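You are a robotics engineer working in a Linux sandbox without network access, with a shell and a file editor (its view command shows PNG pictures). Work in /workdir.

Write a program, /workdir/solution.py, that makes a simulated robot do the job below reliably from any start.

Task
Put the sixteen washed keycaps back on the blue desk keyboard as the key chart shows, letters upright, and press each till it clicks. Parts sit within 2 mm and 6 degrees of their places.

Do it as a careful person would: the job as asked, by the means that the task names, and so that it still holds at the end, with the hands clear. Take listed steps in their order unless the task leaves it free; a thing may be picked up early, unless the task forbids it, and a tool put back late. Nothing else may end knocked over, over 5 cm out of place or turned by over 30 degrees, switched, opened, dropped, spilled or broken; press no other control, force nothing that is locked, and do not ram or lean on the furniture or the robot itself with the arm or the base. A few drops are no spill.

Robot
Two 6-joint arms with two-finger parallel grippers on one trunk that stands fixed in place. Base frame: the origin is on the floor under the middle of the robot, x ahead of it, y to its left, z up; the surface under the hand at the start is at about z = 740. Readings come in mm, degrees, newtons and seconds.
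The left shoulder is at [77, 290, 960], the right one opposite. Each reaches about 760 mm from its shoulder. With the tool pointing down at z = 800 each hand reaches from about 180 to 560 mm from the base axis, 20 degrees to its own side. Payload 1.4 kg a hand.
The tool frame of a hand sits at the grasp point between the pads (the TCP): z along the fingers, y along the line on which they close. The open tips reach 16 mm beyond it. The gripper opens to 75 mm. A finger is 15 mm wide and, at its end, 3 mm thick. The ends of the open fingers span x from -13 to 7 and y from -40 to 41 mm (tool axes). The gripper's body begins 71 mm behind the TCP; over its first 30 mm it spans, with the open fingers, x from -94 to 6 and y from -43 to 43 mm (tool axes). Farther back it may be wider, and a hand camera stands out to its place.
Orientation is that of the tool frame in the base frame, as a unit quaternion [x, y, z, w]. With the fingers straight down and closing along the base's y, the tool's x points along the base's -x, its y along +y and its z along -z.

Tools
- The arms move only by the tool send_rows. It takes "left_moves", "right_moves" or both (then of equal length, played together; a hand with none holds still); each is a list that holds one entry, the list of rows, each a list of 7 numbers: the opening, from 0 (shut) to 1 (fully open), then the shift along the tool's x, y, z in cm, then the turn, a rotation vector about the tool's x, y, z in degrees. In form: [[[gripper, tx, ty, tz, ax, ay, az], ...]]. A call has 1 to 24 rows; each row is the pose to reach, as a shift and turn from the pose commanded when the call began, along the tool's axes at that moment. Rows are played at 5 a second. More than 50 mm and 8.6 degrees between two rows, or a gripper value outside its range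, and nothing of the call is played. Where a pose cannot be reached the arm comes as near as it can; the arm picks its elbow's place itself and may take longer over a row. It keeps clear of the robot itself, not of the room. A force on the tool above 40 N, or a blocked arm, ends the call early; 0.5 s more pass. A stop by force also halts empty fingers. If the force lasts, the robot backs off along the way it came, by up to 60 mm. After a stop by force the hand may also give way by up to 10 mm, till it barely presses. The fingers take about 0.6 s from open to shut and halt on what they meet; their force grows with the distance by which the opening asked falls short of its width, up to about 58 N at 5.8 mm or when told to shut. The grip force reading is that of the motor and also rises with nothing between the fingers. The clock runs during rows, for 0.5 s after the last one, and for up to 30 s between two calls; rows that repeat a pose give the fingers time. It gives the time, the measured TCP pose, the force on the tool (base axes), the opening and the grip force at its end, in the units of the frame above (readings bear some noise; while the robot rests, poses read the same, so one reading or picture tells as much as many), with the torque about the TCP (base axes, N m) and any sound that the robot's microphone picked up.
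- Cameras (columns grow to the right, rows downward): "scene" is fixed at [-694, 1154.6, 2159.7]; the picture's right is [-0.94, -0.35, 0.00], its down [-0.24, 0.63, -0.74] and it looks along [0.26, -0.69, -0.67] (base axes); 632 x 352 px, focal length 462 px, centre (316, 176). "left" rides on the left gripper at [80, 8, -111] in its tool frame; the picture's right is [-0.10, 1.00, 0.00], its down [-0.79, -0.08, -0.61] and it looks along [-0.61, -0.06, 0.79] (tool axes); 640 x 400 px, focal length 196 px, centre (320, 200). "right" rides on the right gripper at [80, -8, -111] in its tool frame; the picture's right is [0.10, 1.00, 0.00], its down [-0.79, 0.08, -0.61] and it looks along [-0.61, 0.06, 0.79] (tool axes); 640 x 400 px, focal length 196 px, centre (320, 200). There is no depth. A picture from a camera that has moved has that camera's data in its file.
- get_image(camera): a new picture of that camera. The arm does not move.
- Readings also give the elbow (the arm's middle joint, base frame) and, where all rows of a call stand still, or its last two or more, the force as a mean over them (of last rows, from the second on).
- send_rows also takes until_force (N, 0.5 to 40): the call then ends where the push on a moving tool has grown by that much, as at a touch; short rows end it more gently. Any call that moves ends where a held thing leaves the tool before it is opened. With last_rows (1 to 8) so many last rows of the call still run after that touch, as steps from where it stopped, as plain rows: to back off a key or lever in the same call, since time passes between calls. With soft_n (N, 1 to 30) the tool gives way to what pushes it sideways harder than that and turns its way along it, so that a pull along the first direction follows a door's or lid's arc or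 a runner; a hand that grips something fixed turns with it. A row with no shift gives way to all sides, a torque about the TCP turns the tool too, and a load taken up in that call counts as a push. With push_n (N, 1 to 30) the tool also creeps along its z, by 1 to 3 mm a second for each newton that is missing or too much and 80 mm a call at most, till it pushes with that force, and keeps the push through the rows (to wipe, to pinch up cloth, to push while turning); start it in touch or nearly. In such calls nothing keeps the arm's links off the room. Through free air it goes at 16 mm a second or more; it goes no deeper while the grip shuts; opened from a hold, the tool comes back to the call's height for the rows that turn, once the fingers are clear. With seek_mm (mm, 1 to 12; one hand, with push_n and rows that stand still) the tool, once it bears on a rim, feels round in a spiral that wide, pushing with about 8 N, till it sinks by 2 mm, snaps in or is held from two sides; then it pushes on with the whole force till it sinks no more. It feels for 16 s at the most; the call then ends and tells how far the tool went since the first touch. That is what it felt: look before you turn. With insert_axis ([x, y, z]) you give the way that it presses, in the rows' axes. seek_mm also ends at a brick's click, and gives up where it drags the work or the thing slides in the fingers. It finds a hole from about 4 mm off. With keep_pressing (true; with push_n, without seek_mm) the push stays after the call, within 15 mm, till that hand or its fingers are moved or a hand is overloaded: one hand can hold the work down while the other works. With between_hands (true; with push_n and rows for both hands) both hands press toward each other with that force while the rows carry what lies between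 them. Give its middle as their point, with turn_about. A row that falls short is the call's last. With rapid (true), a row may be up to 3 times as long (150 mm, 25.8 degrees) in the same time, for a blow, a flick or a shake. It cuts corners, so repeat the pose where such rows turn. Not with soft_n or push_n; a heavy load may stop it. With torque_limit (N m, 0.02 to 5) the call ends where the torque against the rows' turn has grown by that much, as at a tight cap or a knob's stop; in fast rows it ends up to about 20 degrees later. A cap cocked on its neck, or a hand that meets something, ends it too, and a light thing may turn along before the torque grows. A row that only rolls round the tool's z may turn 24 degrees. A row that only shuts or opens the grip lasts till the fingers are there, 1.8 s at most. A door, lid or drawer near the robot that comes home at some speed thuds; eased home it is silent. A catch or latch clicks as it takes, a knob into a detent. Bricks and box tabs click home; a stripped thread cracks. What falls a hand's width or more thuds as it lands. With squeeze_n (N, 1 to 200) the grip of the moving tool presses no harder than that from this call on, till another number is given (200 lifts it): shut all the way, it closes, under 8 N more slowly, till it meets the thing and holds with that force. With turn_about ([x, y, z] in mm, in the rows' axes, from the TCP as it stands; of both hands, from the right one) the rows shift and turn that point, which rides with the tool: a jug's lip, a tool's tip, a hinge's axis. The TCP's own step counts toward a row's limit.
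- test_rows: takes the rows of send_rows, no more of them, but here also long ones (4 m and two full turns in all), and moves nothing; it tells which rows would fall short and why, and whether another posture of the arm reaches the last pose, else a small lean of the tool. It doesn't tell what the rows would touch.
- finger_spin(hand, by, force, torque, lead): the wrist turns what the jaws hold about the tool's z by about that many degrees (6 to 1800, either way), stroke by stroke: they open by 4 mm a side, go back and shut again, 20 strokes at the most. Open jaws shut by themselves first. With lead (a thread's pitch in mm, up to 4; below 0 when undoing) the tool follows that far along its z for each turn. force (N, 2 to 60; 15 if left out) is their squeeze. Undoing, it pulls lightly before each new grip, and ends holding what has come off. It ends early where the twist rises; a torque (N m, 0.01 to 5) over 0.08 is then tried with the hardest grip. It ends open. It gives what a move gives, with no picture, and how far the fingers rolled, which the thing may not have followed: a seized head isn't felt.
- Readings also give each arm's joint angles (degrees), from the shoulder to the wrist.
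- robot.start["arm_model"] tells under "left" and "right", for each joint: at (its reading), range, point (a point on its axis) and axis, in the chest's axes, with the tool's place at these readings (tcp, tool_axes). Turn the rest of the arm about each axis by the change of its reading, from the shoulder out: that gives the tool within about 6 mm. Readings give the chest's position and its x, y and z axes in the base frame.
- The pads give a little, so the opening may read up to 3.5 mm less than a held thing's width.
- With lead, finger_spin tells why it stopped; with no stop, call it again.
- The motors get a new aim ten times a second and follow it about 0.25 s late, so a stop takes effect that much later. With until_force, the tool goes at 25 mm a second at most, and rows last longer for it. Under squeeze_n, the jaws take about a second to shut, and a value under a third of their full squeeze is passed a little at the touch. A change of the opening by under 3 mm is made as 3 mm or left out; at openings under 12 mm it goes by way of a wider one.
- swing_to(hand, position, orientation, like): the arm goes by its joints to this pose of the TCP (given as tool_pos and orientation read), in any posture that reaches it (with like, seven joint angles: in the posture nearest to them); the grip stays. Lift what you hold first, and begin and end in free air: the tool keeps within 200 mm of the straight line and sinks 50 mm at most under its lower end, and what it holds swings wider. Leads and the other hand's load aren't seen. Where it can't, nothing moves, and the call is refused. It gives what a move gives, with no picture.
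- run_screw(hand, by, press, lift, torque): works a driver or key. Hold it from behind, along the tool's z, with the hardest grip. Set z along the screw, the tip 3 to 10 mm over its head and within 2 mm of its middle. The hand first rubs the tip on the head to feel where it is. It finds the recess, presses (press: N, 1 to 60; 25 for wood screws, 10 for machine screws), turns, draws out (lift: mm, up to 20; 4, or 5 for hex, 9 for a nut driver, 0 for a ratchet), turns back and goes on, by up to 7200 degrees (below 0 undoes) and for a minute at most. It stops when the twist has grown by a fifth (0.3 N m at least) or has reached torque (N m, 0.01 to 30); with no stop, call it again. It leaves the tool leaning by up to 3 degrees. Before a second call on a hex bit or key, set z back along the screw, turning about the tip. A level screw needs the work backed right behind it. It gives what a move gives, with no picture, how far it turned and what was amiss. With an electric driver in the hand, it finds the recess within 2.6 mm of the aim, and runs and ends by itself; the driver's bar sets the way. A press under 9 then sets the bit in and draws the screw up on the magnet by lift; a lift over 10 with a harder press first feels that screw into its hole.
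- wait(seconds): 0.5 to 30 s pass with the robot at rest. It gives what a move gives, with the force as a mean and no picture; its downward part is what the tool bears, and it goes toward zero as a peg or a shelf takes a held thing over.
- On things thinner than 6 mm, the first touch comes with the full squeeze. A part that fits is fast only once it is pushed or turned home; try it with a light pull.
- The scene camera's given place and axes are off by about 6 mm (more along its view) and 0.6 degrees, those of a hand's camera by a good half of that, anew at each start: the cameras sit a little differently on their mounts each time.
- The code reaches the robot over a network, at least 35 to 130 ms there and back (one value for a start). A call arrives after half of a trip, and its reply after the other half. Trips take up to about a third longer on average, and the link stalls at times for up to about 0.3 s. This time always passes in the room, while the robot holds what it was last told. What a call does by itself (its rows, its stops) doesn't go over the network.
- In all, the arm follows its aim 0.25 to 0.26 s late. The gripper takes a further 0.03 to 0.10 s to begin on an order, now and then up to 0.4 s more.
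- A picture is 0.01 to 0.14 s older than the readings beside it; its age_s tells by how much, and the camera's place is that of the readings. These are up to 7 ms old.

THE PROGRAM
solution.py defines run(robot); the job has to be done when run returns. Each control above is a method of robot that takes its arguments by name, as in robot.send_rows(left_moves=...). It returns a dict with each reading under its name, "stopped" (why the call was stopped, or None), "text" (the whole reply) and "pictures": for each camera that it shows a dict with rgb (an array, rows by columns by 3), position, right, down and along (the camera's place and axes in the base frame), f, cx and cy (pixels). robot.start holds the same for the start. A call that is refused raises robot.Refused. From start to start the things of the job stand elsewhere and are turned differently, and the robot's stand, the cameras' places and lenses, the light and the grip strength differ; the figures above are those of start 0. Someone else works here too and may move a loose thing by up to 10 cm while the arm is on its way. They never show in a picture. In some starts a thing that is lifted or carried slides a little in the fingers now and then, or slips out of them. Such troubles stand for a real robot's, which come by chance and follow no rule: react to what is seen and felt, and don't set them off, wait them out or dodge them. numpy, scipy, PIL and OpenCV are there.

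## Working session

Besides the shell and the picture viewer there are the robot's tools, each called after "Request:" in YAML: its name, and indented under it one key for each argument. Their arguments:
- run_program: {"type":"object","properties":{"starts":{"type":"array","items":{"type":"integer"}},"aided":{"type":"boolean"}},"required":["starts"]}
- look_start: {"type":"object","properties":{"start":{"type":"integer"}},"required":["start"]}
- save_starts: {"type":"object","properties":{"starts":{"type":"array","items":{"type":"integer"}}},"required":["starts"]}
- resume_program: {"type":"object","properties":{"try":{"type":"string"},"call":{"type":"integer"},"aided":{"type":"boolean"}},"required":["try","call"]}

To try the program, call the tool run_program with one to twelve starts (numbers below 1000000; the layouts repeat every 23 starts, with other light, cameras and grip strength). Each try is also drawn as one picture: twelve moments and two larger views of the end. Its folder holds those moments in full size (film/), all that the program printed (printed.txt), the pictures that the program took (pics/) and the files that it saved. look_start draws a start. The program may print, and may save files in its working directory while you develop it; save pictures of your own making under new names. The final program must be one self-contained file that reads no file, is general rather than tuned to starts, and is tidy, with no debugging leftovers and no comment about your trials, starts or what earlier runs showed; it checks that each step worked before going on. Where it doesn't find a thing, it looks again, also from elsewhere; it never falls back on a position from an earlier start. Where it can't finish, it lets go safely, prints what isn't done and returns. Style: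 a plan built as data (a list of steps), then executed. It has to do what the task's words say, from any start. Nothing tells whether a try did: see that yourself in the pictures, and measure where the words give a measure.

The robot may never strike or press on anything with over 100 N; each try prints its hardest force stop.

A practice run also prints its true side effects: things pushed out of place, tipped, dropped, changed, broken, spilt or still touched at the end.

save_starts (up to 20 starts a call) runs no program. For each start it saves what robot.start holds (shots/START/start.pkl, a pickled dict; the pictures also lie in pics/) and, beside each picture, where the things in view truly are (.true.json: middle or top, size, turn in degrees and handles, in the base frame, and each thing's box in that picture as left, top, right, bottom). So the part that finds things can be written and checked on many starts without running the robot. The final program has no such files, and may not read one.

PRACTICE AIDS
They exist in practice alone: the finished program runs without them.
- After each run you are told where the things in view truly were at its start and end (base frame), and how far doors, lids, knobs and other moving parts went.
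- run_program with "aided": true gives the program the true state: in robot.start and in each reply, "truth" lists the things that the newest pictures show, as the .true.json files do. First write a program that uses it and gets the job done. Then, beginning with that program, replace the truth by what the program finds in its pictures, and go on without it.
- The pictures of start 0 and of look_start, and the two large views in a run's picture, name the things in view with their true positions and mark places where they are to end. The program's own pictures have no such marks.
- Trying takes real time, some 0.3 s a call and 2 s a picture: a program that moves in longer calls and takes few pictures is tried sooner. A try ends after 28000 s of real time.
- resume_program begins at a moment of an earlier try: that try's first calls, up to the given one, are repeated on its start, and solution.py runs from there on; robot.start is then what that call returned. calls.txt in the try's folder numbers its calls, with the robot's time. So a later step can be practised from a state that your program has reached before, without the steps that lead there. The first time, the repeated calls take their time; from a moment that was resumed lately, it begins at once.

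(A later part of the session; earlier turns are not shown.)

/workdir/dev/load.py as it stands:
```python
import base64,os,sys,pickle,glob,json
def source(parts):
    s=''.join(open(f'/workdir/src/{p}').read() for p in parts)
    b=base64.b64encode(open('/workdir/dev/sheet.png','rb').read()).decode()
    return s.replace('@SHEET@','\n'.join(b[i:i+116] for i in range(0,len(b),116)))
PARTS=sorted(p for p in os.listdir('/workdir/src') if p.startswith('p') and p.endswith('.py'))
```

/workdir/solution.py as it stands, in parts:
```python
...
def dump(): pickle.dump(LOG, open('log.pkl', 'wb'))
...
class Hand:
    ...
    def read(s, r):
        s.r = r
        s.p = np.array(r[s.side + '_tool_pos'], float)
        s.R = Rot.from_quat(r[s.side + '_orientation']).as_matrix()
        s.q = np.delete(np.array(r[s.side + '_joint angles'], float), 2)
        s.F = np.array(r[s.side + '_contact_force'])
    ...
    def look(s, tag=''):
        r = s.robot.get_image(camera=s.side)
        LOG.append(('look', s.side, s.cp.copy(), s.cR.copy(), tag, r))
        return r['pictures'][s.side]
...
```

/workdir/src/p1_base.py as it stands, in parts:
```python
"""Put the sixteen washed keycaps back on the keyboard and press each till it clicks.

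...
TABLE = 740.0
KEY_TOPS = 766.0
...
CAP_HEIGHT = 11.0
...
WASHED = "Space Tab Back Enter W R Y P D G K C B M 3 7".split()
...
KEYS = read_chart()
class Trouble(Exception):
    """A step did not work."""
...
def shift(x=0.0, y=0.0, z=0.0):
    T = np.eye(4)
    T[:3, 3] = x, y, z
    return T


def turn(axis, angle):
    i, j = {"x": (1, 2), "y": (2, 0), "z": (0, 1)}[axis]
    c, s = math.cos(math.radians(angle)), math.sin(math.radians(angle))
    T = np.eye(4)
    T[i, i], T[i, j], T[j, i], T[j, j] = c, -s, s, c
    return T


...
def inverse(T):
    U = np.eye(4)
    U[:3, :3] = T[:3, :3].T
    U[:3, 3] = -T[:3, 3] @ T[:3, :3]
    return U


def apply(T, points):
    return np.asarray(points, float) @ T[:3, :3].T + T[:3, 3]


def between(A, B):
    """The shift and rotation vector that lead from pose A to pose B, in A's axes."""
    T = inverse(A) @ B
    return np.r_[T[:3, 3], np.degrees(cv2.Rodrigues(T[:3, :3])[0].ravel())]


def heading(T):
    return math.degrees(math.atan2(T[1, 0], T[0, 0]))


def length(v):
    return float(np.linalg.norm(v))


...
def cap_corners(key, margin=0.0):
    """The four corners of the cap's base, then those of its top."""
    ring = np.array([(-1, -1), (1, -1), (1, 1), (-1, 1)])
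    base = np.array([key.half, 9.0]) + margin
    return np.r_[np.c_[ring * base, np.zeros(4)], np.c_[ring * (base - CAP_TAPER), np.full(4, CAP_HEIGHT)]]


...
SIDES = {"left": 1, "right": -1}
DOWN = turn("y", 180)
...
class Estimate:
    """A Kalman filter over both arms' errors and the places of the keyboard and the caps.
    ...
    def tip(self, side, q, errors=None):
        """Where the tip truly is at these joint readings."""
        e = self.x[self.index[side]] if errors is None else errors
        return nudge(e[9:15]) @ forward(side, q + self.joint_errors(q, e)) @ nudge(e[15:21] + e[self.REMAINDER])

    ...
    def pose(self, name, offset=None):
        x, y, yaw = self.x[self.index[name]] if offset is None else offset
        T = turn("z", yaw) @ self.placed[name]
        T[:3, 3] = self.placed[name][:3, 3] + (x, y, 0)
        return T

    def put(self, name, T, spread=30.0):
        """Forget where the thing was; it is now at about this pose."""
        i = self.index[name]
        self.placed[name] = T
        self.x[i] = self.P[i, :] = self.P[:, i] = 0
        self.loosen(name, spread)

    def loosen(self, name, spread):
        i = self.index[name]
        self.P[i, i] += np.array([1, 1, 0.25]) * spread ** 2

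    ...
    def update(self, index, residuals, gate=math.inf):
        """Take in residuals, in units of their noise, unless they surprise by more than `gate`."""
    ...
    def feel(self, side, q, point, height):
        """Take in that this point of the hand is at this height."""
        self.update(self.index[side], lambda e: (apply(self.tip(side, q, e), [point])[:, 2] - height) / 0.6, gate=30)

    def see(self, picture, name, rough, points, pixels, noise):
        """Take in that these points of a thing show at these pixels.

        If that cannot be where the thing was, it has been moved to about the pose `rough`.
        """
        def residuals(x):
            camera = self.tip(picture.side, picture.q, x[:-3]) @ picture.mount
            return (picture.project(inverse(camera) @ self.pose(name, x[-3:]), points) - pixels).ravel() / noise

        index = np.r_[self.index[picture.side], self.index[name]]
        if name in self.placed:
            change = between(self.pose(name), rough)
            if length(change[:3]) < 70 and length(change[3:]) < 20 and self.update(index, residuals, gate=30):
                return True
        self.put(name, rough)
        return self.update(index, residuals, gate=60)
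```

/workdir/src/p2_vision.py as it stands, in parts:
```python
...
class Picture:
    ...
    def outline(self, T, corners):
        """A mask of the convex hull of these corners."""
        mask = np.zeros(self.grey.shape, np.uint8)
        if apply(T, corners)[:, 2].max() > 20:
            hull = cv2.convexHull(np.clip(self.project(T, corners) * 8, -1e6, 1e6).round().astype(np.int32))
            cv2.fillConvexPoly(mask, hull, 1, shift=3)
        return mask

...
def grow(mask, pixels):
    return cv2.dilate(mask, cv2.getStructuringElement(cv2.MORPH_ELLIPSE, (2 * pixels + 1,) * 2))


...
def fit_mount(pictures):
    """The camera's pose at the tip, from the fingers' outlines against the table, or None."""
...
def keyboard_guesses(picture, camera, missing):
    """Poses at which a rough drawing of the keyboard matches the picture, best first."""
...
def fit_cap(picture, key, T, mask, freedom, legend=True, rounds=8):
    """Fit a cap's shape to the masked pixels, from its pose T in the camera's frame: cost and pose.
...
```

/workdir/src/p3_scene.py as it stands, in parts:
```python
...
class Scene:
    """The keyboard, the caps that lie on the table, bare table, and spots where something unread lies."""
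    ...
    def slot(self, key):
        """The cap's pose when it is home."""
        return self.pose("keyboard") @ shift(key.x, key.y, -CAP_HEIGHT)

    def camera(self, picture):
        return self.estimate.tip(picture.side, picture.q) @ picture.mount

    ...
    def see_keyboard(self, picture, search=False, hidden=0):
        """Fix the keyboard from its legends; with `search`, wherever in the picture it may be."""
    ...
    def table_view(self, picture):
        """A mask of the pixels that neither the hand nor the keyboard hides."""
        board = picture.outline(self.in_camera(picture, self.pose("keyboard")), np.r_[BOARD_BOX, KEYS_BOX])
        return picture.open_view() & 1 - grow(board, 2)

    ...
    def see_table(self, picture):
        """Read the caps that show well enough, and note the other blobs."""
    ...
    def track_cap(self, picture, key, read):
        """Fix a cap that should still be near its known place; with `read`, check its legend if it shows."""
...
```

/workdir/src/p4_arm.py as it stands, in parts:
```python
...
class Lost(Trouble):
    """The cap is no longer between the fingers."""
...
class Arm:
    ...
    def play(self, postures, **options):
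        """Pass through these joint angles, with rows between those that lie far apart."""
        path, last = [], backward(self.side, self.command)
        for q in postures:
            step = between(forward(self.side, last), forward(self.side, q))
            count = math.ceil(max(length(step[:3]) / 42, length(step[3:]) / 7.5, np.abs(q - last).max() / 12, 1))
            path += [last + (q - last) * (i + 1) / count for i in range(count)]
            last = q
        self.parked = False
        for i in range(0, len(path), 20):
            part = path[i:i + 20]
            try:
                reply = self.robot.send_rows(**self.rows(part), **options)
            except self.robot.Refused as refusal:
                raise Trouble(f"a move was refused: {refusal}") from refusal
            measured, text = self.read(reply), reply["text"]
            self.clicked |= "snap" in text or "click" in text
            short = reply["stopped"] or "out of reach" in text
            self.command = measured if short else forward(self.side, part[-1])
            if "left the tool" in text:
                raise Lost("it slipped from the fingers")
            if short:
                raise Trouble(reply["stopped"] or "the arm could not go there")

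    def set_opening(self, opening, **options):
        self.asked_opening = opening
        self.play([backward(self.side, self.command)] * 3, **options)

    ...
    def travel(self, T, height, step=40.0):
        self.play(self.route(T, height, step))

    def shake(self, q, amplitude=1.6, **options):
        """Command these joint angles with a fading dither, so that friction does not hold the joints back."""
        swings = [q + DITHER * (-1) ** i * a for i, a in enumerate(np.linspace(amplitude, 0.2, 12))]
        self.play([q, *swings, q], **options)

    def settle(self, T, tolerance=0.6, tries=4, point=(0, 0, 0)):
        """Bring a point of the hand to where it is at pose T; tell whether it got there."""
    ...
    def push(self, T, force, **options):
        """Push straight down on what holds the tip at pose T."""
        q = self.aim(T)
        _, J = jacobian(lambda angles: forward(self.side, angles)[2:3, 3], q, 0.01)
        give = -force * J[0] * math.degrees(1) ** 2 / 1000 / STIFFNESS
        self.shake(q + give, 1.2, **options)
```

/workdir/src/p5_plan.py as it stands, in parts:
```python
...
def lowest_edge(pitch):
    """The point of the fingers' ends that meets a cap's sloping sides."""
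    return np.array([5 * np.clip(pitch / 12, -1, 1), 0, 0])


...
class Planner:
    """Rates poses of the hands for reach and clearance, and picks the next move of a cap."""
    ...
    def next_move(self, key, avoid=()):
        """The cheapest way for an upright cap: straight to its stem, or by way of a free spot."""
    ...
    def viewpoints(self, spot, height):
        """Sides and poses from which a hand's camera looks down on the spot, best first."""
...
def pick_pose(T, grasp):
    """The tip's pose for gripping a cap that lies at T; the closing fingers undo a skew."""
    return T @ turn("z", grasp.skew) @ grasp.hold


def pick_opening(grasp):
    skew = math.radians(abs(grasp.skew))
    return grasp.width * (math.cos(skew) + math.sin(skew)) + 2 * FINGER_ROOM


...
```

```bash
cd /workdir/src; python3 - <<'E'
p='p1_base.py'; s=open(p).read()
s=s.replace('''        self.put(name, rough)
        return self.update(index, residuals, gate=60)
''','''        kept = self.x.copy(), self.P.copy(), dict(self.placed)
        self.put(name, rough)
        if self.update(index, residuals, gate=60):
            return True
        self.x, self.P, self.placed = kept
        return False
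''')
open(p,'w').write(s)
E
cat > p6_job.py <<'E'

# ---------------------------------------------------------------- the job

CARRY_SQUEEZE, PUSH_SQUEEZE = 4, 14
PUSH_FORCES = (6, 12, 17, 23, 30)
WIDTH_SLOPE = 5 / 11  # by how much a cap narrows for each millimetre of height
SURVEY_SPOTS = [(x, y) for x in (480, 300, 620) for y in (100, -100, 300, -300)]


class Moved(Trouble):
    """A thing is not where the move was planned for."""


class Job:
    """The steps of the plan."""

    def __init__(self, robot):
        self.scene = Scene()
        self.planner = Planner(self.scene)
        self.arms = {side: Arm(robot, side, self.scene.estimate) for side in SIDES}
        self.searched = []

    # ---- getting about and looking

    def park(self, side):
        arm = self.arms[side]
        if not arm.parked:
            arm.travel(shift(270, 450 * SIDES[side], 950) @ DOWN, 900)
            arm.parked = True

    def use(self, side):
        """This arm, with the other one out of its way."""
        for other in SIDES.keys() - {side}:
            self.park(other)
        return self.arms[side]

    def view(self, side, T):
        """Take in what the camera shows from this pose; tell whether that includes the keyboard."""
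        arm = self.use(side)
        arm.asked_opening = FULL_OPENING
        arm.travel(T, TRAVEL_HEIGHT)
        arm.set_opening(FULL_OPENING)
        picture = arm.look()
        found = self.scene.see_keyboard(picture, search=True)
        if self.scene.has_keyboard:
            self.scene.see_table(picture)
        return picture, found

    def view_spot(self, spot, height, rank=0, sides=SIDES):
        views = [(cost + self.arms[side].parked, side, T)
                 for cost, side, T in self.planner.viewpoints(spot, height) if side in sides]
        if not views:
            return None, False
        return self.view(*sorted(views, key=lambda view: view[0])[rank % len(views)][1:])

    def measure_fingers(self, side):
        """Find where the camera truly sits, from pictures of the fingers against bare table."""
        arm = self.use(side)
        for x, y in ((260, 380), (250, 220), (330, 300), (400, 120), (260, 60), (450, 250)):
            arm.travel(shift(x, y * SIDES[side], 840) @ turn("y", 195), TRAVEL_HEIGHT)
            pictures = []
            for opening in (FULL_OPENING, 58, 42, 26):
                arm.set_opening(opening)
                pictures.append(arm.look())
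            mount = fit_mount(pictures)
            if mount is not None:
                arm.mount = mount
                return
        raise Trouble(f"the {side} fingers do not show clearly")

    def find_keyboard(self):
        for spot in [(420, 0), *SURVEY_SPOTS]:
            picture, found = self.view_spot(spot, 900)
            if found:
                return
            guesses = keyboard_guesses(picture, self.scene.camera(picture), set(WASHED) - self.scene.seated) if picture else []
            if guesses and self.view_spot(guesses[0][:2, 3], 850)[1]:
                return
        raise Trouble("the keyboard is not to be seen")

    def learn_arm(self, side):
        """Look at the keyboard from several postures, which shows the arm's errors."""
        for rank, (along, height) in enumerate(((0, 860), (70, 830), (-70, 830), (0, 900))):
            self.view_spot(apply(self.scene.pose("keyboard"), (along, 0, 0))[:2], height, rank, [side])

    def find_caps(self, names):
        """Look at what lies unread, and round the table, till these caps are found."""
        scene = self.scene
        for rank, height in enumerate((820, 810, 840)):
            spots, visited = list(SURVEY_SPOTS), []
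            while set(names) - scene.lying - scene.seated:
                fresh = [spot for spot in scene.unread if all(length(spot - other) > 20 for other in visited)]
                if fresh:
                    visited.append(fresh[0])
                    self.view_spot(fresh[0], height, rank)
                elif spots:
                    self.view_spot(spots.pop(0), height + 60, rank)
                else:
                    break

    # ---- handling a cap

    def fix_cap(self, arm, key, read):
        """Look at a cap that is about to be gripped, and give its pose."""
        picture, before = arm.look(), self.scene.pose(key.name)
        self.scene.see_keyboard(picture, search=read)
        if not self.scene.track_cap(picture, key, read):
            self.scene.lying.discard(key.name)
            self.scene.see_table(picture)
            raise Moved("it is not where it was")
        change = between(before, self.scene.pose(key.name))
        if length(change[:3]) > 15 or length(change[3:]) > 12:
            raise Moved("it has been moved")
        return self.scene.pose(key.name)

    def pick(self, key, grasp):
        """Grip the cap and lift it; give its pose in the tip's frame."""
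        arm, scene = self.use(grasp.side), self.scene
        arm.asked_opening = pick_opening(grasp)
        arm.travel(shift(z=HOVER) @ pick_pose(scene.pose(key.name), grasp), TRAVEL_HEIGHT - 20)
        arm.shake(arm.aim(shift(z=HOVER) @ pick_pose(scene.pose(key.name), grasp)))
        T = self.fix_cap(arm, key, read=True)
        arm.settle(shift(z=12) @ pick_pose(T, grasp), 1.2, 2)
        T = self.fix_cap(arm, key, read=False)
        for _ in range(3):
            arm.settle(pick_pose(T, grasp), 0.7, 3)
            T = self.fix_cap(arm, key, read=False)
            if length(arm.tip()[:3, 3] - pick_pose(T, grasp)[:3, 3]) > 1.5:
                continue
            arm.set_opening(0, squeeze_n=CARRY_SQUEEZE)
            arm.set_opening(0)
            height = (grasp.width - arm.opening) / WIDTH_SLOPE
            if 0.5 < height < 10 and not grasp.skew:
                scene.estimate.feel(arm.side, arm.q, lowest_edge(grasp.pitch), TABLE + height)
            if abs(height - GRIP_HEIGHT) < 1.6:
                break
            arm.set_opening(pick_opening(grasp))
            T = self.fix_cap(arm, key, read=False)
        else:
            raise Trouble("no good grip on it")
        held = inverse(shift(z=height - GRIP_HEIGHT) @ grasp.hold)
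        scene.lying.discard(key.name)
        lifted = shift(z=CARRY_HEIGHT - TABLE) @ arm.tip()
        arm.travel(lifted, 0, step=6)
        return self.see_held(arm, arm.look(), key, grasp, held)

    def see_held(self, arm, picture, key, grasp, held):
        """The cap's pose in the tip's frame, from a picture of it against the table."""
        across, along = grasp.hold[:3, 1], np.cross(grasp.hold[:3, 1], (0, 0, 1))
        height = (grasp.width - arm.opening) / WIDTH_SLOPE
        if not 0 < height < 10:
            raise Lost("it slipped from the fingers")
        held = held @ shift(z=apply(inverse(held), lowest_edge(grasp.pitch))[2] - height)
        freedom = [(*across, 0, 0, 0), (*2 * along, 0, 0, 0), (0, 0, 0, *3 * across), (0, 0, 0, *3 * along), (0, 0, 0, 0, 0, 1)]
        T = inverse(arm.mount) @ held
        for margin in (5, 3):
            mask = grow(picture.outline(T, cap_corners(key)), margin) & self.scene.table_view(picture)
            cost, T = fit_cap(picture, key, T, mask, freedom)
        self.held_cost = cost
        return arm.mount @ T

    def release(self, arm, grasp, room):
        arm.set_opening(grasp.width - GRIP_HEIGHT * WIDTH_SLOPE + 2 * room)
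        arm.shake(arm.aim(shift(z=12) @ arm.tip()), 1.2)
        arm.travel(shift(z=HOVER - 12) @ arm.tip(), 0)

    def set_down(self, key, grasp, held, goal):
        arm = self.arms[grasp.side]
        T = goal @ inverse(held)
        arm.travel(shift(z=12) @ T, T[2, 3] + CARRY_HEIGHT - TABLE, step=25)
        self.scene.see_keyboard(arm.look())
        arm.settle(shift(z=-1) @ T, 2.0, 2)
        self.scene.estimate.put(key.name, goal)
        self.scene.lying.add(key.name)
        self.release(arm, grasp, FINGER_ROOM)
        self.fix_cap(arm, key, read=True)

    def insert(self, key, grasp, held):
        """Carry the cap to its stem and push it down till it clicks."""
        arm, scene = self.arms[grasp.side], self.scene
        base = held[:3, 3]

        def over(height):
            return shift(z=height) @ scene.slot(key) @ inverse(held)

        arm.travel(over(CARRY_HEIGHT - KEY_TOPS + CAP_HEIGHT), 0, step=25)
        for attempt in range(5):
            picture = arm.look()
            scene.estimate.loosen("keyboard", 0.5)
            cap = grow(picture.outline(inverse(arm.mount) @ held, cap_corners(key)), 8)
            if not scene.see_keyboard(picture, search=True, hidden=cap):
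                raise Trouble("the keyboard is not where it was")
            miss = apply(arm.tip(), base) - apply(over(CAP_HEIGHT + 4), base)
            if attempt and length(miss[:2]) < 1.2:
                break
            arm.settle(over(CAP_HEIGHT + 4), 0.8, 3, base)
        arm.clicked = False
        arm.settle(over(3), 0.8, 3, base)
        for force in PUSH_FORCES:
            arm.push(over(0), force, squeeze_n=PUSH_SQUEEZE)
            if arm.clicked:
                break
        arm.shake(arm.aim(arm.tip()), 1.2)
        scene.estimate.loosen("keyboard", 1.5)
        self.release(arm, grasp, 2.2)
        if not arm.clicked:
            raise Trouble("it did not click")
        scene.seated.add(key.name)

    def seat(self, name):
        """Bring one cap home, by way of free spots on the table where that is needed."""
        key, failed = KEYS[name], []
        for _ in range(6):
            self.find_caps([name])
            if name not in self.scene.lying:
                raise Trouble("it is not to be seen")
            move = self.planner.next_move(key, failed)
            try:
                held = self.pick(key, move.grasp)
                if move.goal is None:
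                    return self.insert(key, move.grasp, held)
                self.set_down(key, move.grasp, held, move.goal)
            except Moved:
                pass
            except Trouble as trouble:
                failed.append(move.grasp)
                arm = self.arms[move.grasp.side]
                arm.travel(shift(z=HOVER) @ arm.tip(), 0)
                raise
        raise Trouble("it would not go home")


def make_plan():
    """The steps in their order, each a method of Job and its arguments."""
    return [
        *((Job.measure_fingers, side) for side in SIDES),
        (Job.find_keyboard,),
        *((Job.learn_arm, side) for side in SIDES),
        (Job.find_caps, WASHED),
        *((Job.seat, name) for name in WASHED),
        *((Job.park, side) for side in SIDES),
    ]


def run(robot):
    job = Job(robot)
    for step, *arguments in make_plan():
        try:
            step(job, *arguments)
        except Trouble as trouble:
            print(f"{step.__name__} {arguments}: {trouble}")
E
cd /workdir; cat > dev/debug.py <<'E'


# ======== development instrumentation ========
import pickle as _pk, time as _time, traceback as _tb, functools as _ft
np.set_printoptions(precision=2, suppress=True, linewidth=220)
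_OUT = open('out.txt', 'w'); _LOG = []; _S = dict(n=0, t=0, truth={}, pic=0)
def P(*a): print('[%d %.0fs]' % (_S['n'], _S['t']), *a, file=_OUT, flush=True)
_NM = {'three': '3', 'seven': '7', 'back': 'Back', 'tab': 'Tab', 'enter': 'Enter', 'space': 'Space', 'blue': 'keyboard'}
def _short(n):
    w = n.split(); return w[1].upper() if w[0] == 'letter' else _NM.get(w[0], n)
class _Robot:
    def __init__(s, r): s._r = r; s.start = r.start; s.Refused = r.Refused
    def __getattr__(s, k):
        f = getattr(s._r, k)
        def g(**kw):
            r = f(**kw); _S['n'] += 1
            if 'time' in r: _S['t'] = r['time']
            if r.get('truth'): _S['truth'] = {_short(t['name']): t for t in r['truth']}
            ex = [l for l in r['text'].split('\n') if l and not l.startswith(('left', 'right', 'chest', 'head', 'time'))] if k == 'send_rows' else []
            if ex or r.get('stopped'): P('   !', ex, r.get('stopped'))
            _S['reply'] = r if k == 'send_rows' else _S.get('reply')
            return r
        return g
def _wrap(cls, name, before=None, after=None):
    f = getattr(cls, name)
    @_ft.wraps(f)
    def g(s, *a, **k):
        if before: before(s, *a, **k)
        try: r = f(s, *a, **k)
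        except Trouble as e:
            if cls is Job: P('  X', name, type(e).__name__, e)
            raise
        if after: after(s, r, *a, **k)
        return r
    setattr(cls, name, g)
def _tr(n):
    t = _S['truth'].get(n); return t and (t['centre'], t['yaw'], t['tilt'], t['foot_top_z'])
def _g(g): return '%s p%d s%d w%d y%d' % (g.side, g.pitch, g.skew, g.width, heading(g.hold @ DOWN))
def _look(s, r):
    r.n = _S['n']; _LOG.append(dict(k='look', n=_S['n'], side=s.side, q=s.q, opening=s.opening, mount=s.mount, tip=s.tip(), truth=_S['truth'], step=_S.get('step')))
_wrap(Arm, 'look', after=_look)
def _settled(s, r, T, tolerance=0, tries=0, point=(0, 0, 0)): P('    settle', r, apply(s.tip(), point) - apply(T, point), 'droop', s.droop)
_wrap(Arm, 'settle', after=_settled)
_wrap(Arm, 'push', after=lambda s, r, T, force, **k: P('    push', force, 'off', s.tip()[:3, 3] - T[:3, 3], 'F', _S['reply'][s.side + '_contact_force'], 'open', s.opening, s.clicked))
_wrap(Estimate, 'feel', before=lambda s, side, q, point, height: P('    feel h %.2f est %.2f' % (height - TABLE, apply(s.tip(side, q), point)[2] - TABLE)))
_see = Estimate.see
def _see2(s, picture, name, rough, points, pixels, noise):
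    rel = lambda: inverse(s.pose(name)) @ s.tip(picture.side, picture.q)
    a = rel() if name in s.placed else None
    r = _see(s, picture, name, rough, points, pixels, noise)
    _LOG.append(dict(k='see', n=picture.n, name=name, points=points, pixels=pixels, ok=r, pose=s.pose(name) if name in s.placed else None, tip=s.tip(picture.side, picture.q)))
    if a is not None and (name == 'keyboard' or _S.get('step') == name or not r): P('    see', name, len(points), r, 'tip change', rel()[:3, 3] - a[:3, 3], '%.2f deg' % length(between(a, rel())[3:]))
    return r
Estimate.see = _see2
_wrap(Job, 'view', after=lambda s, r, side, T: P(' view', side, T[:3, 3].round(), round(heading(T @ DOWN)), r[1], 'lying', len(s.scene.lying), 'unread', len(s.scene.unread)))
_wrap(Job, 'measure_fingers', after=lambda s, r, side: P('mount', side, s.arms[side].mount[:3, 3] + (2, 0, 16)))
def _seat(s, name): _S['step'] = name; P('== seat', name)
_wrap(Job, 'seat', before=_seat)
_wrap(Job, 'pick', before=lambda s, key, g: P('  pick', key.name, _g(g), s.scene.pose(key.name)[:3, 3].round(), round(heading(s.scene.pose(key.name)))))
def _held(s, r, arm, picture, key, g, held, *a):
    P('    held', between(inverse(g.hold), r), 'open', arm.opening, 'cost %.2f' % getattr(s, 'held_cost', 0), _tr(key.name)); _LOG.append(dict(k='held', n=picture.n, name=key.name, grasp=tuple(g), prior=held, held=r))
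_wrap(Job, 'see_held', after=_held)
_wrap(Job, 'set_down', before=lambda s, key, g, held, goal: P('  set down', goal[:3, 3].round(), round(heading(goal))))
_wrap(Job, 'insert', before=lambda s, key, g, held: (P('  insert'), _S.update(ins=(key, held))), after=lambda s, r, key, g, held: P('  OK', key.name))
def _rel(s, arm, g, room):
    if room < 3 and CHECK:
        key, held = _S['ins']; p = arm.look()
        ok = s.scene.see_keyboard(p, hidden=grow(p.outline(inverse(arm.mount) @ held, cap_corners(key)), 8))
        P('    seated vs held', ok, between(s.scene.slot(key), arm.tip() @ held), _tr(key.name))
        _LOG.append(dict(k='seated', n=p.n, name=key.name, grasp=tuple(g), held=held, true=inverse(arm.tip()) @ s.scene.slot(key), clicked=arm.clicked))
_wrap(Job, 'release', before=_rel)
CHECK = True
_run = run
def run(robot):
    t = _time.time()
    try: _run(_Robot(robot))
    except Exception: P(_tb.format_exc()); print('CRASH')
    P('done', 'real %.0f' % (_time.time() - t)); _pk.dump(_LOG, open('log.pkl', 'wb'))
E
cat > dev/build.py <<'E'
exec(open('/workdir/dev/load.py').read())
s=source(PARTS)
if 'final' not in sys.argv:
    s+=open('/workdir/dev/debug.py').read()
    for f in sys.argv[1:]: s+='\n'+open(f).read()
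open('/workdir/solution.py','w').write(s); compile(s,'s','exec'); print(len(s.split('\n')),'lines')
E
python3 dev/build.py
```

```text
1419 lines
```

Request:
run_program:
  starts: [3]
  aided: true

```text
start 3: the program ran to its end; ended at 1886 s after 938 calls; force stops 1, the hardest at 40 N; side effects: none; picture: runs/015_start3/film.png
truly, at the start (base frame, mm): blue desk keyboard middle [417.0, 1.0, 753.0], turned -90.0 degrees; three keycap middle [217.0, -55.0, 745.0], turned -117.0 degrees; seven keycap middle [585.0, 22.0, 745.0], turned 131.0 degrees; back keycap middle [582.0, -154.0, 745.0], turned 110.0 degrees; tab keycap middle [217.0, 17.0, 745.0], turned 179.0 degrees; letter w keycap middle [336.0, -309.0, 745.0], turned 26.0 degrees; letter r keycap middle [301.0, 18.0, 745.0], turned 87.0 degrees; letter y keycap middle [234.0, 60.0, 745.0], turned -81.0 degrees; letter p keycap middle [407.0, -339.0, 745.0], turned -21.0 degrees; letter d keycap middle [295.0, 77.0, 745.0], turned 153.0 degrees; letter g keycap middle [448.0, -239.0, 745.0], turned 78.0 degrees; letter k keycap middle [579.0, -90.0, 745.0], turned -53.0 degrees; enter keycap middle [309.0, -140.0, 745.0], turned 173.0 degrees; letter c keycap middle [234.0, 233.0, 745.0], turned -130.0 degrees; letter b keycap middle [516.0, 158.0, 745.0], turned 131.0 degrees; letter m keycap middle [637.0, 200.0, 745.0], turned -65.0 degrees
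truly, at the end (base frame, mm): blue desk keyboard middle [417.0, 1.0, 753.0], turned -90.0 degrees; three keycap middle [217.0, -55.0, 745.0], turned -117.0 degrees; seven keycap middle [516.0, -92.0, 745.0], turned 121.0 degrees; back keycap middle [582.0, -154.0, 745.0], turned 110.0 degrees; tab keycap middle [217.0, 17.0, 745.0], turned 180.0 degrees; letter w keycap middle [326.0, -253.0, 745.0], turned 23.0 degrees; letter r keycap middle [436.0, 48.0, 761.0], turned -90.0 degrees; letter y keycap middle [233.0, 60.0, 745.0], turned -81.0 degrees; letter p keycap middle [467.0, -157.0, 748.0], turned -53.0 degrees; letter d keycap middle [295.0, 77.0, 745.0], turned 154.0 degrees; letter g keycap middle [448.0, -239.0, 745.0], turned 77.0 degrees; letter k keycap middle [578.0, -90.0, 745.0], turned -54.0 degrees; enter keycap middle [418.0, -141.0, 762.0], turned -92.0 degrees; letter c keycap middle [279.0, 184.0, 745.0], turned 61.0 degrees; letter b keycap middle [520.0, 91.0, 745.0], turned 151.0 degrees; letter m keycap middle [637.0, 200.0, 745.0], turned -65.0 degrees
seat ['Tab']: it slipped from the fingers
seat ['Back']: no good grip on it
seat ['Enter']: the keyboard is not where it was
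seat ['W']: it slipped from the fingers
seat ['Y']: it slipped from the fingers
seat ['P']: it slipped from the fingers
seat ['D']: it slipped from the fingers
seat ['G']: it slipped from the fingers
seat ['K']: no good grip on it
seat ['C']: it slipped from the fingers
seat ['B']: no good grip on it
seat ['M']: stopped in row 5 (left hand): the force on the tool passed its limit at 40 N (the readings are from after the stop); the commanded pose is now the measured one
seat ['3']: it would not go home
seat ['7']: no good grip on it
```

```bash
cd /workdir; head -130 runs/015_start3/out.txt | cut -c1-200; tail -1 runs/015_start3/out.txt; wc -l src/*.py
```

```text
[10 10s] mount left [  82.07    5.81 -115.44]
[20 19s] mount right [  80.48   -8.95 -110.52]
[23 24s]  view right [392. -60. 900.] -50 True lying 0 unread 8
[27 33s]     see keyboard 5 True tip change [ 9.6   3.57 -3.02] 2.92 deg
[27 33s]  view left [436.  27. 860.] 50 True lying 1 unread 13
[32 47s]     see keyboard 5 True tip change [-2.77 -0.4   0.58] 0.62 deg
[32 47s]  view left [375. -55. 830.] -135 True lying 2 unread 15
[36 57s]     see keyboard 6 True tip change [ 2.88 -0.79 -0.07] 0.54 deg
[36 57s]  view left [441.  92. 830.] 14 True lying 2 unread 20
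[39 61s]     see keyboard 19 True tip change [-19.18   2.1   -0.19] 0.29 deg
[39 61s]  view left [364.  57. 900.] -39 True lying 6 unread 19
[44 74s]     see keyboard 5 True tip change [-0.44  1.61 -1.41] 0.52 deg
[44 74s]  view right [392.  21. 860.] 131 True lying 7 unread 24
[48 84s]     see keyboard 5 True tip change [-1.35 -1.63  0.95] 0.41 deg
[48 84s]  view right [440. -76. 830.] -12 True lying 8 unread 26
[52 91s]     see keyboard 23 True tip change [17.5   2.07 -1.41] 0.65 deg
[52 91s]  view right [348.  32. 830.] 91 True lying 9 unread 26
[55 94s]     see keyboard 24 True tip change [-1.99 -2.01  0.09] 0.36 deg
[55 94s]  view right [344. -15. 900.] 87 True lying 10 unread 25
[60 106s]  view left [509. 135. 820.] -107 False lying 11 unread 24
[63 109s]  view left [515. 195. 820.] -100 False lying 12 unread 23
[66 113s]     see keyboard 25 True tip change [-17.9   -1.02  -0.26] 0.07 deg
[66 113s]  view left [466.  56. 820.] -118 True lying 13 unread 22
[71 124s]     see keyboard 5 True tip change [-0.7   2.74  0.57] 0.08 deg
[71 124s]  view right [ 480. -226.  820.] 10 True lying 14 unread 23
[74 129s]  view right [ 529. -200.  820.] 99 False lying 15 unread 22
[79 139s]  view left [263. 213. 820.] -23 False lying 16 unread 20
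[79 139s] == seat Space
[79 139s]   pick Space left p0 s0 w18 y180 [457. 247. 740.] 174
[82 145s]     see keyboard 24 True tip change [-0.49  1.93  0.14] 0.45 deg
[82 145s]     see Space 4 True tip change [-0.99  0.52  0.02] 0.07 deg
[83 149s]     settle True [ 0.2  -0.03  1.13] droop [-0.01  0.06  0.06 -0.1  -0.03 -0.04]
[84 149s]     see keyboard 20 True tip change [-1.    0.44 -0.43] 0.09 deg
[84 149s]     see Space 4 True tip change [ 0.03 -0.11  0.01] 0.01 deg
[85 153s]     settle True [ 0.19 -0.31  0.51] droop [-0.02  0.11  0.06 -0.11 -0.01 -0.06]
[86 153s]     see keyboard 17 True tip change [ 0.01  0.14 -0.  ] 0.08 deg
[86 153s]     see Space 4 True tip change [ 0.07  0.08 -0.05] 0.01 deg
[88 156s]     feel h 6.38 est 6.36
[90 158s]     held [ 0.3  -0.08 -0.38 -1.32 -0.32 -0.01] open 15.1 cost 0.63 ([461.0, 250.0, 773.0], 174.0, 1, [766.0, 780.0])
[90 158s]   set down [330. 240. 740.] 60
[93 166s]     see keyboard 8 True tip change [-0.12  0.13 -0.32] 0.11 deg
[94 169s]     settle True [1.52 0.77 0.86] droop [ 0.04  0.3  -0.12  0.21 -0.15 -0.1 ]
[98 175s]     see keyboard 11 True tip change [ 0.82  0.52 -0.17] 0.13 deg
[98 175s]     see Space 4 True tip change [-0.21 -1.1  -0.04] 0.34 deg
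[98 175s]   pick Space left p0 s0 w18 y0 [329. 241. 740.] 60
[103 191s]     see keyboard 11 True tip change [-0.35  0.18  0.1 ] 0.17 deg
[103 191s]     see Space 4 True tip change [-0.06  0.15 -0.01] 0.04 deg
[105 198s]     settle True [-0.93  0.05 -0.38] droop [ 0.05 -0.02 -0.17  0.23 -0.08  0.04]
[106 198s]     see keyboard 9 True tip change [-0.88  0.33 -0.19] 0.13 deg
[106 198s]     see Space 4 True tip change [-0.07  0.06 -0.03] 0.04 deg
[109 208s]     settle False [-0.52 -0.73 -0.37] droop [ 0.06 -0.2  -0.21  0.2   0.01 -0.06]
[110 208s]     see keyboard 8 True tip change [ 0.58 -0.5  -0.51] 0.18 deg
[110 208s]     see Space 4 True tip change [ 0.11 -0.06  0.09] 0.05 deg
[112 215s]     settle True [ 0.12 -0.38  0.72] droop [ 0.05 -0.04 -0.27  0.03 -0.06 -0.08]
[113 215s]     see keyboard 8 True tip change [-1.27  0.37  0.2 ] 0.18 deg
[113 215s]     see Space 4 True tip change [0.   0.09 0.09] 0.04 deg
[115 218s]     feel h 7.04 est 7.13
[117 220s]     held [-1.39  0.09 -1.04 -0.16 -0.07  0.  ] open 14.8 cost 0.65 None
[117 220s]   insert
[120 228s]     see keyboard 20 True tip change [0.08 0.99 0.35] 0.23 deg
[123 238s]     settle False [ 1.08 -0.27  0.2 ] droop [ 0.1  -0.17  0.05 -0.17 -0.08  0.12]
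[124 238s]     see keyboard 20 True tip change [ 1.1  -1.13 -0.32] 0.25 deg
[127 249s]     settle False [-1.52  0.59 -1.68] droop [ 0.07 -0.48 -0.38  0.26 -0.13 -0.07]
[128 249s]     see keyboard 20 True tip change [-0.58  0.07 -0.63] 0.08 deg
[131 259s]     settle False [ 0.91 -0.27  1.77] droop [ 0.11 -0.1   0.07 -0.12  0.06 -0.05]
[132 259s]     see keyboard 20 True tip change [ 0.01 -0.19  0.14] 0.08 deg
[133 263s]     settle True [-0.09 -0.37 -0.08] droop [-0.   -0.02 -0.12  0.1  -0.16 -0.2 ]
[134 266s]     push 6 off [ 0.05  0.38 -0.08] F [2.1, -2.0, 6.7] open 14.4 False
[135 269s]     push 12 off [-0.76  0.33 -0.96] F [0.4, -0.8, 10.4] open 14.4 False
[136 273s]    ! ['heard: snap'] None
[136 273s]     push 17 off [-0.89  0.28 -2.72] F [0.1, 0.4, 14.5] open 14.4 True
[138 276s]     see keyboard 18 True tip change [-0.08 -0.36  0.12] 0.10 deg
[138 276s]     seated vs held True [-0.    0.15  0.01 -0.48  0.28 -0.19] ([379.0, 12.0, 761.0], -90.0, 0, [755.0, 766.0])
[141 282s]   OK Space
[141 282s] == seat Tab
[141 282s]   pick Tab left p0 s0 w27 y90 [210.  14. 740.] 180
[144 288s]     see keyboard 16 True tip change [ 0.04  0.8  -0.49] 0.20 deg
[144 288s]     see Tab 4 True tip change [ 1.33 -0.16  0.1 ] 0.42 deg
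[145 291s]     settle True [-0.06  0.64  0.12] droop [ 0.08 -0.03 -0.09 -0.03  0.    0.05]
[146 291s]     see keyboard 12 True tip change [ 0.27 -0.36  0.16] 0.16 deg
[146 291s]     see Tab 4 True tip change [ 0.21 -0.33  0.03] 0.13 deg
[149 302s]     settle False [-0.12 -0.08 -1.34] droop [ 0.14 -0.14 -0.2   0.09 -0.07  0.14]
[150 302s]     see keyboard 9 True tip change [-0.23  0.55 -0.51] 0.09 deg
[150 302s]     see Tab 4 True tip change [ 0.14 -0.    0.07] 0.02 deg
[153 312s]     settle False [ 0.87 -0.71  0.21] droop [ 0.17 -0.22  0.02 -0.11  0.07  0.16]
[154 312s]     see keyboard 10 True tip change [ 0.1  -0.17 -0.01] 0.10 deg
[154 312s]     see Tab 4 True tip change [-0.05  0.01 -0.01] 0.02 deg
[156 316s]     feel h 5.12 est 6.39
[157 317s]    ! ['stopped in row 4 (left hand): the held thing left the tool; the commanded pose is now the measured one'] stopped in row 4 (left hand): the held thing left the tool; the commanded pos
[157 317s]   X pick Lost it slipped from the fingers
[158 318s]   X seat Lost it slipped from the fingers
[158 318s] == seat Back
[158 318s]   pick Back right p20 s0 w37 y-90 [ 577. -154.  740.] 110
[162 329s]     see Back 4 True tip change [-17.46   7.28  -0.05] 0.48 deg
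[162 329s]   X pick Moved it has been moved
[162 329s]   pick Back right p20 s0 w37 y-90 [ 578. -135.  740.] 109
[165 334s]     see Back 4 True tip change [-0.52 -0.05  0.22] 0.31 deg
[167 342s]     settle False [-3.6  -0.88 -5.07] droop [-0.14  0.36 -1.2   0.73  0.19 -0.06]
[168 342s]     see Back 4 True tip change [ 0.48 -0.15 -0.03] 0.28 deg
[171 352s]     settle False [-1.87 -0.95 -4.21] droop [-0.21  0.21 -1.18  0.76  0.31 -0.06]
[172 352s]     see Back 4 True tip change [-0.45  0.04 -0.17] 0.05 deg
[175 362s]     settle False [-2.95 -0.6  -2.17] droop [-0.24  0.21 -1.2   0.86  0.3   0.09]
[176 362s]     see Back 4 True tip change [-0.77  0.03 -0.03] 0.02 deg
[179 373s]     settle False [-1.95 -1.65  0.89] droop [-0.14  0.45 -1.11  0.52  0.43  0.15]
[180 373s]     see Back 4 True tip change [ 0.67 -0.25  0.13] 0.04 deg
[180 373s]   X pick Trouble no good grip on it
[181 374s]   X seat Trouble no good grip on it
[181 374s] == seat Enter
[181 374s]   pick Enter right p0 s0 w18 y180 [ 302. -124.  740.] 173
[184 380s]     see Enter 4 True tip change [-0.93 -0.97 -0.2 ] 0.14 deg
[185 384s]     settle True [ 0.01 -0.03 -0.85] droop [-0.19  0.32 -1.04  0.52  0.37  0.26]
[186 384s]     see Enter 4 True tip change [-0.19  0.49  0.09] 0.04 deg
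[187 388s]     settle True [ 0.47  0.26 -0.59] droop [-0.26  0.18 -0.9   0.46  0.23  0.13]
[188 388s]     see Enter 4 True tip change [-0.06  0.34  0.07] 0.08 deg
[190 391s]     feel h 3.96 est 5.58
[192 392s]     see Enter 4 True tip change [-0.16  0.2   0.05] 0.01 deg
[194 400s]     settle True [-0.31 -0.07 -0.81] droop [-0.2  -0.09 -0.84  0.59  0.31  0.33]
[195 400s]     see Enter 4 True tip change [ 0.37 -0.6  -0.18] 0.01 deg
[197 403s]     feel h 4.84 est 5.13
[199 405s]     held [ 0.18 -0.09  1.16  0.15 -5.65  0.16] open 15.8 cost 0.51 ([306.0, -141.0, 781.0], 172.0, 1, [775.0, 786.0])
[199 405s]   insert
[201 409s]   X insert Trouble the keyboard is not where it was
[202 410s]   X seat Trouble the keyboard is not where it was
[202 410s] == seat W
[202 410s]   pick W right p0 s0 w18 y0 [ 332. -292.  740.] 28
[205 417s]     see W 4 True tip change [0.61 0.8  0.24] 0.03 deg
[207 424s]     settle True [-0.39 -0.03 -0.2 ] droop [-0.15 -0.42 -0.55  0.36  0.14  0.27]
[208 424s]     see W 4 True tip change [ 0.23 -0.75 -0.05] 0.19 deg
[209 428s]     settle True [ 0.35 -0.42  0.38] droop [-0.07 -0.33 -0.59  0.42  0.17  0.23]
[210 428s]     see W 4 True tip change [-0.06  0.21 -0.05] 0.17 deg
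[938 1886s] done real 1048
  321 src/p1_base.py
  266 src/p2_vision.py
  178 src/p3_scene.py
  132 src/p4_arm.py
  157 src/p5_plan.py
  251 src/p6_job.py
 1305 total
```

```bash
cd /workdir; grep -v "see \|settle" runs/015_start3/out.txt | sed -n '62,175p' | cut -c1-170; sed -n '155,159p' runs/015_start3/calls.txt | cut -c1-400
```

```text
[216 436s]   pick R left p0 s0 w18 y180 [293.  32. 740.] 88
[221 448s]   X pick Moved it is not where it was
[227 462s]  view right [ 529. -200.  820.] 99 False lying 12 unread 22
[230 465s]  view right [ 483. -105.  820.] 111 False lying 12 unread 21
[236 479s]  view left [511. 204. 820.] -99 False lying 12 unread 22
[239 482s]  view left [526. 161. 820.] -103 False lying 12 unread 22
[244 494s]  view right [ 456. -144.  820.] 22 True lying 12 unread 24
[247 497s]  view right [ 402. -145.  820.] 24 True lying 13 unread 25
[247 497s]   pick R left p-12 s0 w18 y180 [244. -12. 740.] 88
[251 509s]   X pick Moved it has been moved
[251 509s]   pick R left p-12 s0 w18 y180 [244. -31. 740.] 89
[261 528s]     feel h 6.38 est 6.65
[263 530s]     held [ 0.73  0.33 -0.38  1.41 -4.07  0.63] open 15.1 cost 0.18 ([250.0, -24.0, 776.0], 89.0, 1, [770.0, 782.0])
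[263 530s]   insert
[274 564s]    ! ['heard: snap'] None
[274 564s]     push 6 off [ 0.04  1.89 -0.38] F [0.9, -1.3, 7.5] open 14.4 True
[276 567s]     seated vs held True [-0.25  0.39  1.05  0.25  0.55 -0.44] ([436.0, 48.0, 761.0], -90.0, 0, [755.0, 766.0])
[279 573s]   OK R
[279 573s] == seat Y
[279 573s]   pick Y left p0 s0 w18 y0 [227.  56. 740.] -80
[293 607s]     feel h 6.38 est 6.70
[294 609s]    ! ['stopped in row 4 (left hand): the held thing left the tool; the commanded pose is now the measured one'] stopped in row 4 (left hand): the held thing le
[294 609s]   X pick Lost it slipped from the fingers
[295 610s]   X seat Lost it slipped from the fingers
[295 610s] == seat P
[295 610s]   pick P right p0 s0 w18 y90 [ 404. -322.  740.] -20
[312 652s]     feel h 7.04 est 7.02
[314 654s]     held [-0.37  0.16 -1.04 -7.85  2.28  1.42] open 14.8 cost 0.13 ([407.0, -338.0, 779.0], -21.0, 1, [773.0, 785.0])
[314 654s]   insert
[315 658s]    ! ['stopped in row 13 (right hand): the held thing left the tool; the commanded pose is now the measured one'] stopped in row 13 (right hand): the held thin
[315 658s]   X insert Lost it slipped from the fingers
[316 659s]   X seat Lost it slipped from the fingers
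[316 659s] == seat D
[316 659s]   pick D left p0 s0 w18 y90 [287.  74. 740.] 155
[329 689s]     feel h 5.50 est 5.55
[330 691s]    ! ['stopped in row 5 (left hand): the held thing left the tool; the commanded pose is now the measured one'] stopped in row 5 (left hand): the held thing le
[330 691s]   X pick Lost it slipped from the fingers
[331 692s]   X seat Lost it slipped from the fingers
[331 692s] == seat G
[331 692s]   pick G right p0 s0 w18 y180 [ 443. -221.  740.] 78
[344 722s]     feel h 7.04 est 6.87
[345 724s]    ! ['stopped in row 4 (right hand): the held thing left the tool; the commanded pose is now the measured one'] stopped in row 4 (right hand): the held thing 
[345 724s]   X pick Lost it slipped from the fingers
[346 725s]   X seat Lost it slipped from the fingers
[346 725s] == seat K
[346 725s]   pick K right p20 s0 w18 y90 [572. -71. 740.] -52
[359 758s]     feel h 2.42 est 0.61
[369 780s]   X pick Trouble no good grip on it
[370 781s]   X seat Trouble no good grip on it
[370 781s] == seat C
[370 781s]   pick C left p-12 s0 w18 y180 [223. 228. 740.] -130
[383 814s]     feel h 5.50 est 5.42
[385 816s]     held [ 0.25  0.64  0.51  3.83 -2.76 -2.06] open 15.5 cost 0.20 ([231.0, 233.0, 783.0], -130.0, 1, [778.0, 789.0])
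[385 816s]   set down [270. 180. 740.] 60
[393 834s]   pick C left p0 s0 w18 y0 [270. 180. 740.] 62
[405 863s]     feel h 6.38 est 5.76
[406 865s]    ! ['stopped in row 4 (left hand): the held thing left the tool; the commanded pose is now the measured one'] stopped in row 4 (left hand): the held thing le
[406 865s]   X pick Lost it slipped from the fingers
[407 866s]   X seat Lost it slipped from the fingers
[407 866s] == seat B
[407 866s]   pick B left p0 s0 w18 y-90 [507. 157. 740.] 133
[426 911s]     feel h 6.38 est 6.57
[428 913s]     held [ 0.56  0.93 -1.04  4.21 -6.66 -2.94] open 14.8 cost 0.22 ([515.0, 159.0, 773.0], 131.0, 11, [766.0, 780.0])
[428 913s]   set down [510.  90. 740.] 150
[436 928s]   pick B left p0 s0 w18 y90 [513.  90. 740.] 154
[454 973s]   X pick Trouble no good grip on it
[455 974s]   X seat Trouble no good grip on it
[455 974s] == seat M
[455 974s]   pick M left p27 s0 w18 y90 [628. 201. 740.] -65
[471 1016s]    ! ['stops so far: 1, the hardest at 40 N', 'stopped in row 5 (left hand): the force on the tool passed its limit at 40 N (the readings are from after the s
[471 1016s]   X pick Trouble stopped in row 5 (left hand): the force on the tool passed its limit at 40 N (the readings are from after the stop); the commanded pose is no
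[472 1017s]    ! ['stops so far: 1, the hardest at 40 N'] None
[472 1017s]   X seat Trouble stopped in row 5 (left hand): the force on the tool passed its limit at 40 N (the readings are from after the stop); the commanded pose is no
[472 1017s] == seat 3
[472 1017s]   pick 3 left p43 s0 w18 y0 [210. -41. 740.] -117
[473 1022s]    ! ['stops so far: 1, the hardest at 40 N'] None
[474 1025s]    ! ['stops so far: 1, the hardest at 40 N'] None
[475 1028s]    ! ['stops so far: 1, the hardest at 40 N'] None
[476 1028s]   X pick Moved it is not where it was
[477 1033s]    ! ['stops so far: 1, the hardest at 40 N'] None
[478 1036s]    ! ['stops so far: 1, the hardest at 40 N'] None
[479 1040s]    ! ['stops so far: 1, the hardest at 40 N'] None
[480 1041s]    ! ['stops so far: 1, the hardest at 40 N'] None
[481 1042s]    ! ['stops so far: 1, the hardest at 40 N'] None
[482 1042s]  view right [ 529. -200.  820.] 99 False lying 6 unread 30
[483 1044s]    ! ['stops so far: 1, the hardest at 40 N'] None
[484 1046s]    ! ['stops so far: 1, the hardest at 40 N'] None
[485 1046s]  view right [ 483. -105.  820.] 111 False lying 7 unread 29
[486 1051s]    ! ['stops so far: 1, the hardest at 40 N'] None
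[487 1052s]    ! ['stops so far: 1, the hardest at 40 N'] None
[488 1057s]    ! ['stops so far: 1, the hardest at 40 N'] None
[489 1058s]    ! ['stops so far: 1, the hardest at 40 N'] None
[490 1059s]    ! ['stops so far: 1, the hardest at 40 N'] None
[491 1059s]  view left [511. 204. 820.] -99 False lying 7 unread 31
[492 1061s]    ! ['stops so far: 1, the hardest at 40 N'] None
[493 1062s]    ! ['stops so far: 1, the hardest at 40 N'] None
[494 1062s]  view left [526. 161. 820.] -103 False lying 7 unread 32
[495 1067s]    ! ['stops so far: 1, the hardest at 40 N'] None
[496 1069s]    ! ['stops so far: 1, the hardest at 40 N'] None
[497 1072s]    ! ['stops so far: 1, the hardest at 40 N'] None
[498 1074s]    ! ['stops so far: 1, the hardest at 40 N'] None
[499 1074s]  view right [ 456. -144.  820.] 22 True lying 7 unread 33
[500 1076s]    ! ['stops so far: 1, the hardest at 40 N'] None
[501 1077s]    ! ['stops so far: 1, the hardest at 40 N'] None
[502 1077s]  view right [ 402. -145.  820.] 24 True lying 7 unread 34
[503 1079s]    ! ['stops so far: 1, the hardest at 40 N'] None
[504 1080s]    ! ['stops so far: 1, the hardest at 40 N'] None
[505 1080s]  view right [ 427. -146.  820.] 23 True lying 7 unread 34
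[506 1083s]    ! ['stops so far: 1, the hardest at 40 N'] None
[507 1084s]    ! ['stops so far: 1, the hardest at 40 N'] None
[508 1084s]  view right [ 475. -129.  820.] 65 True lying 7 unread 36
[509 1088s]    ! ['stops so far: 1, the hardest at 40 N'] None
[510 1092s]    ! ['stops so far: 1, the hardest at 40 N'] None
[511 1094s]    ! ['stops so far: 1, the hardest at 40 N'] None
155 314.3 s send_rows
156 315.5 s send_rows
157 316.6 s send_rows
158 317.6 s send_rows
159 321.8 s send_rows
```

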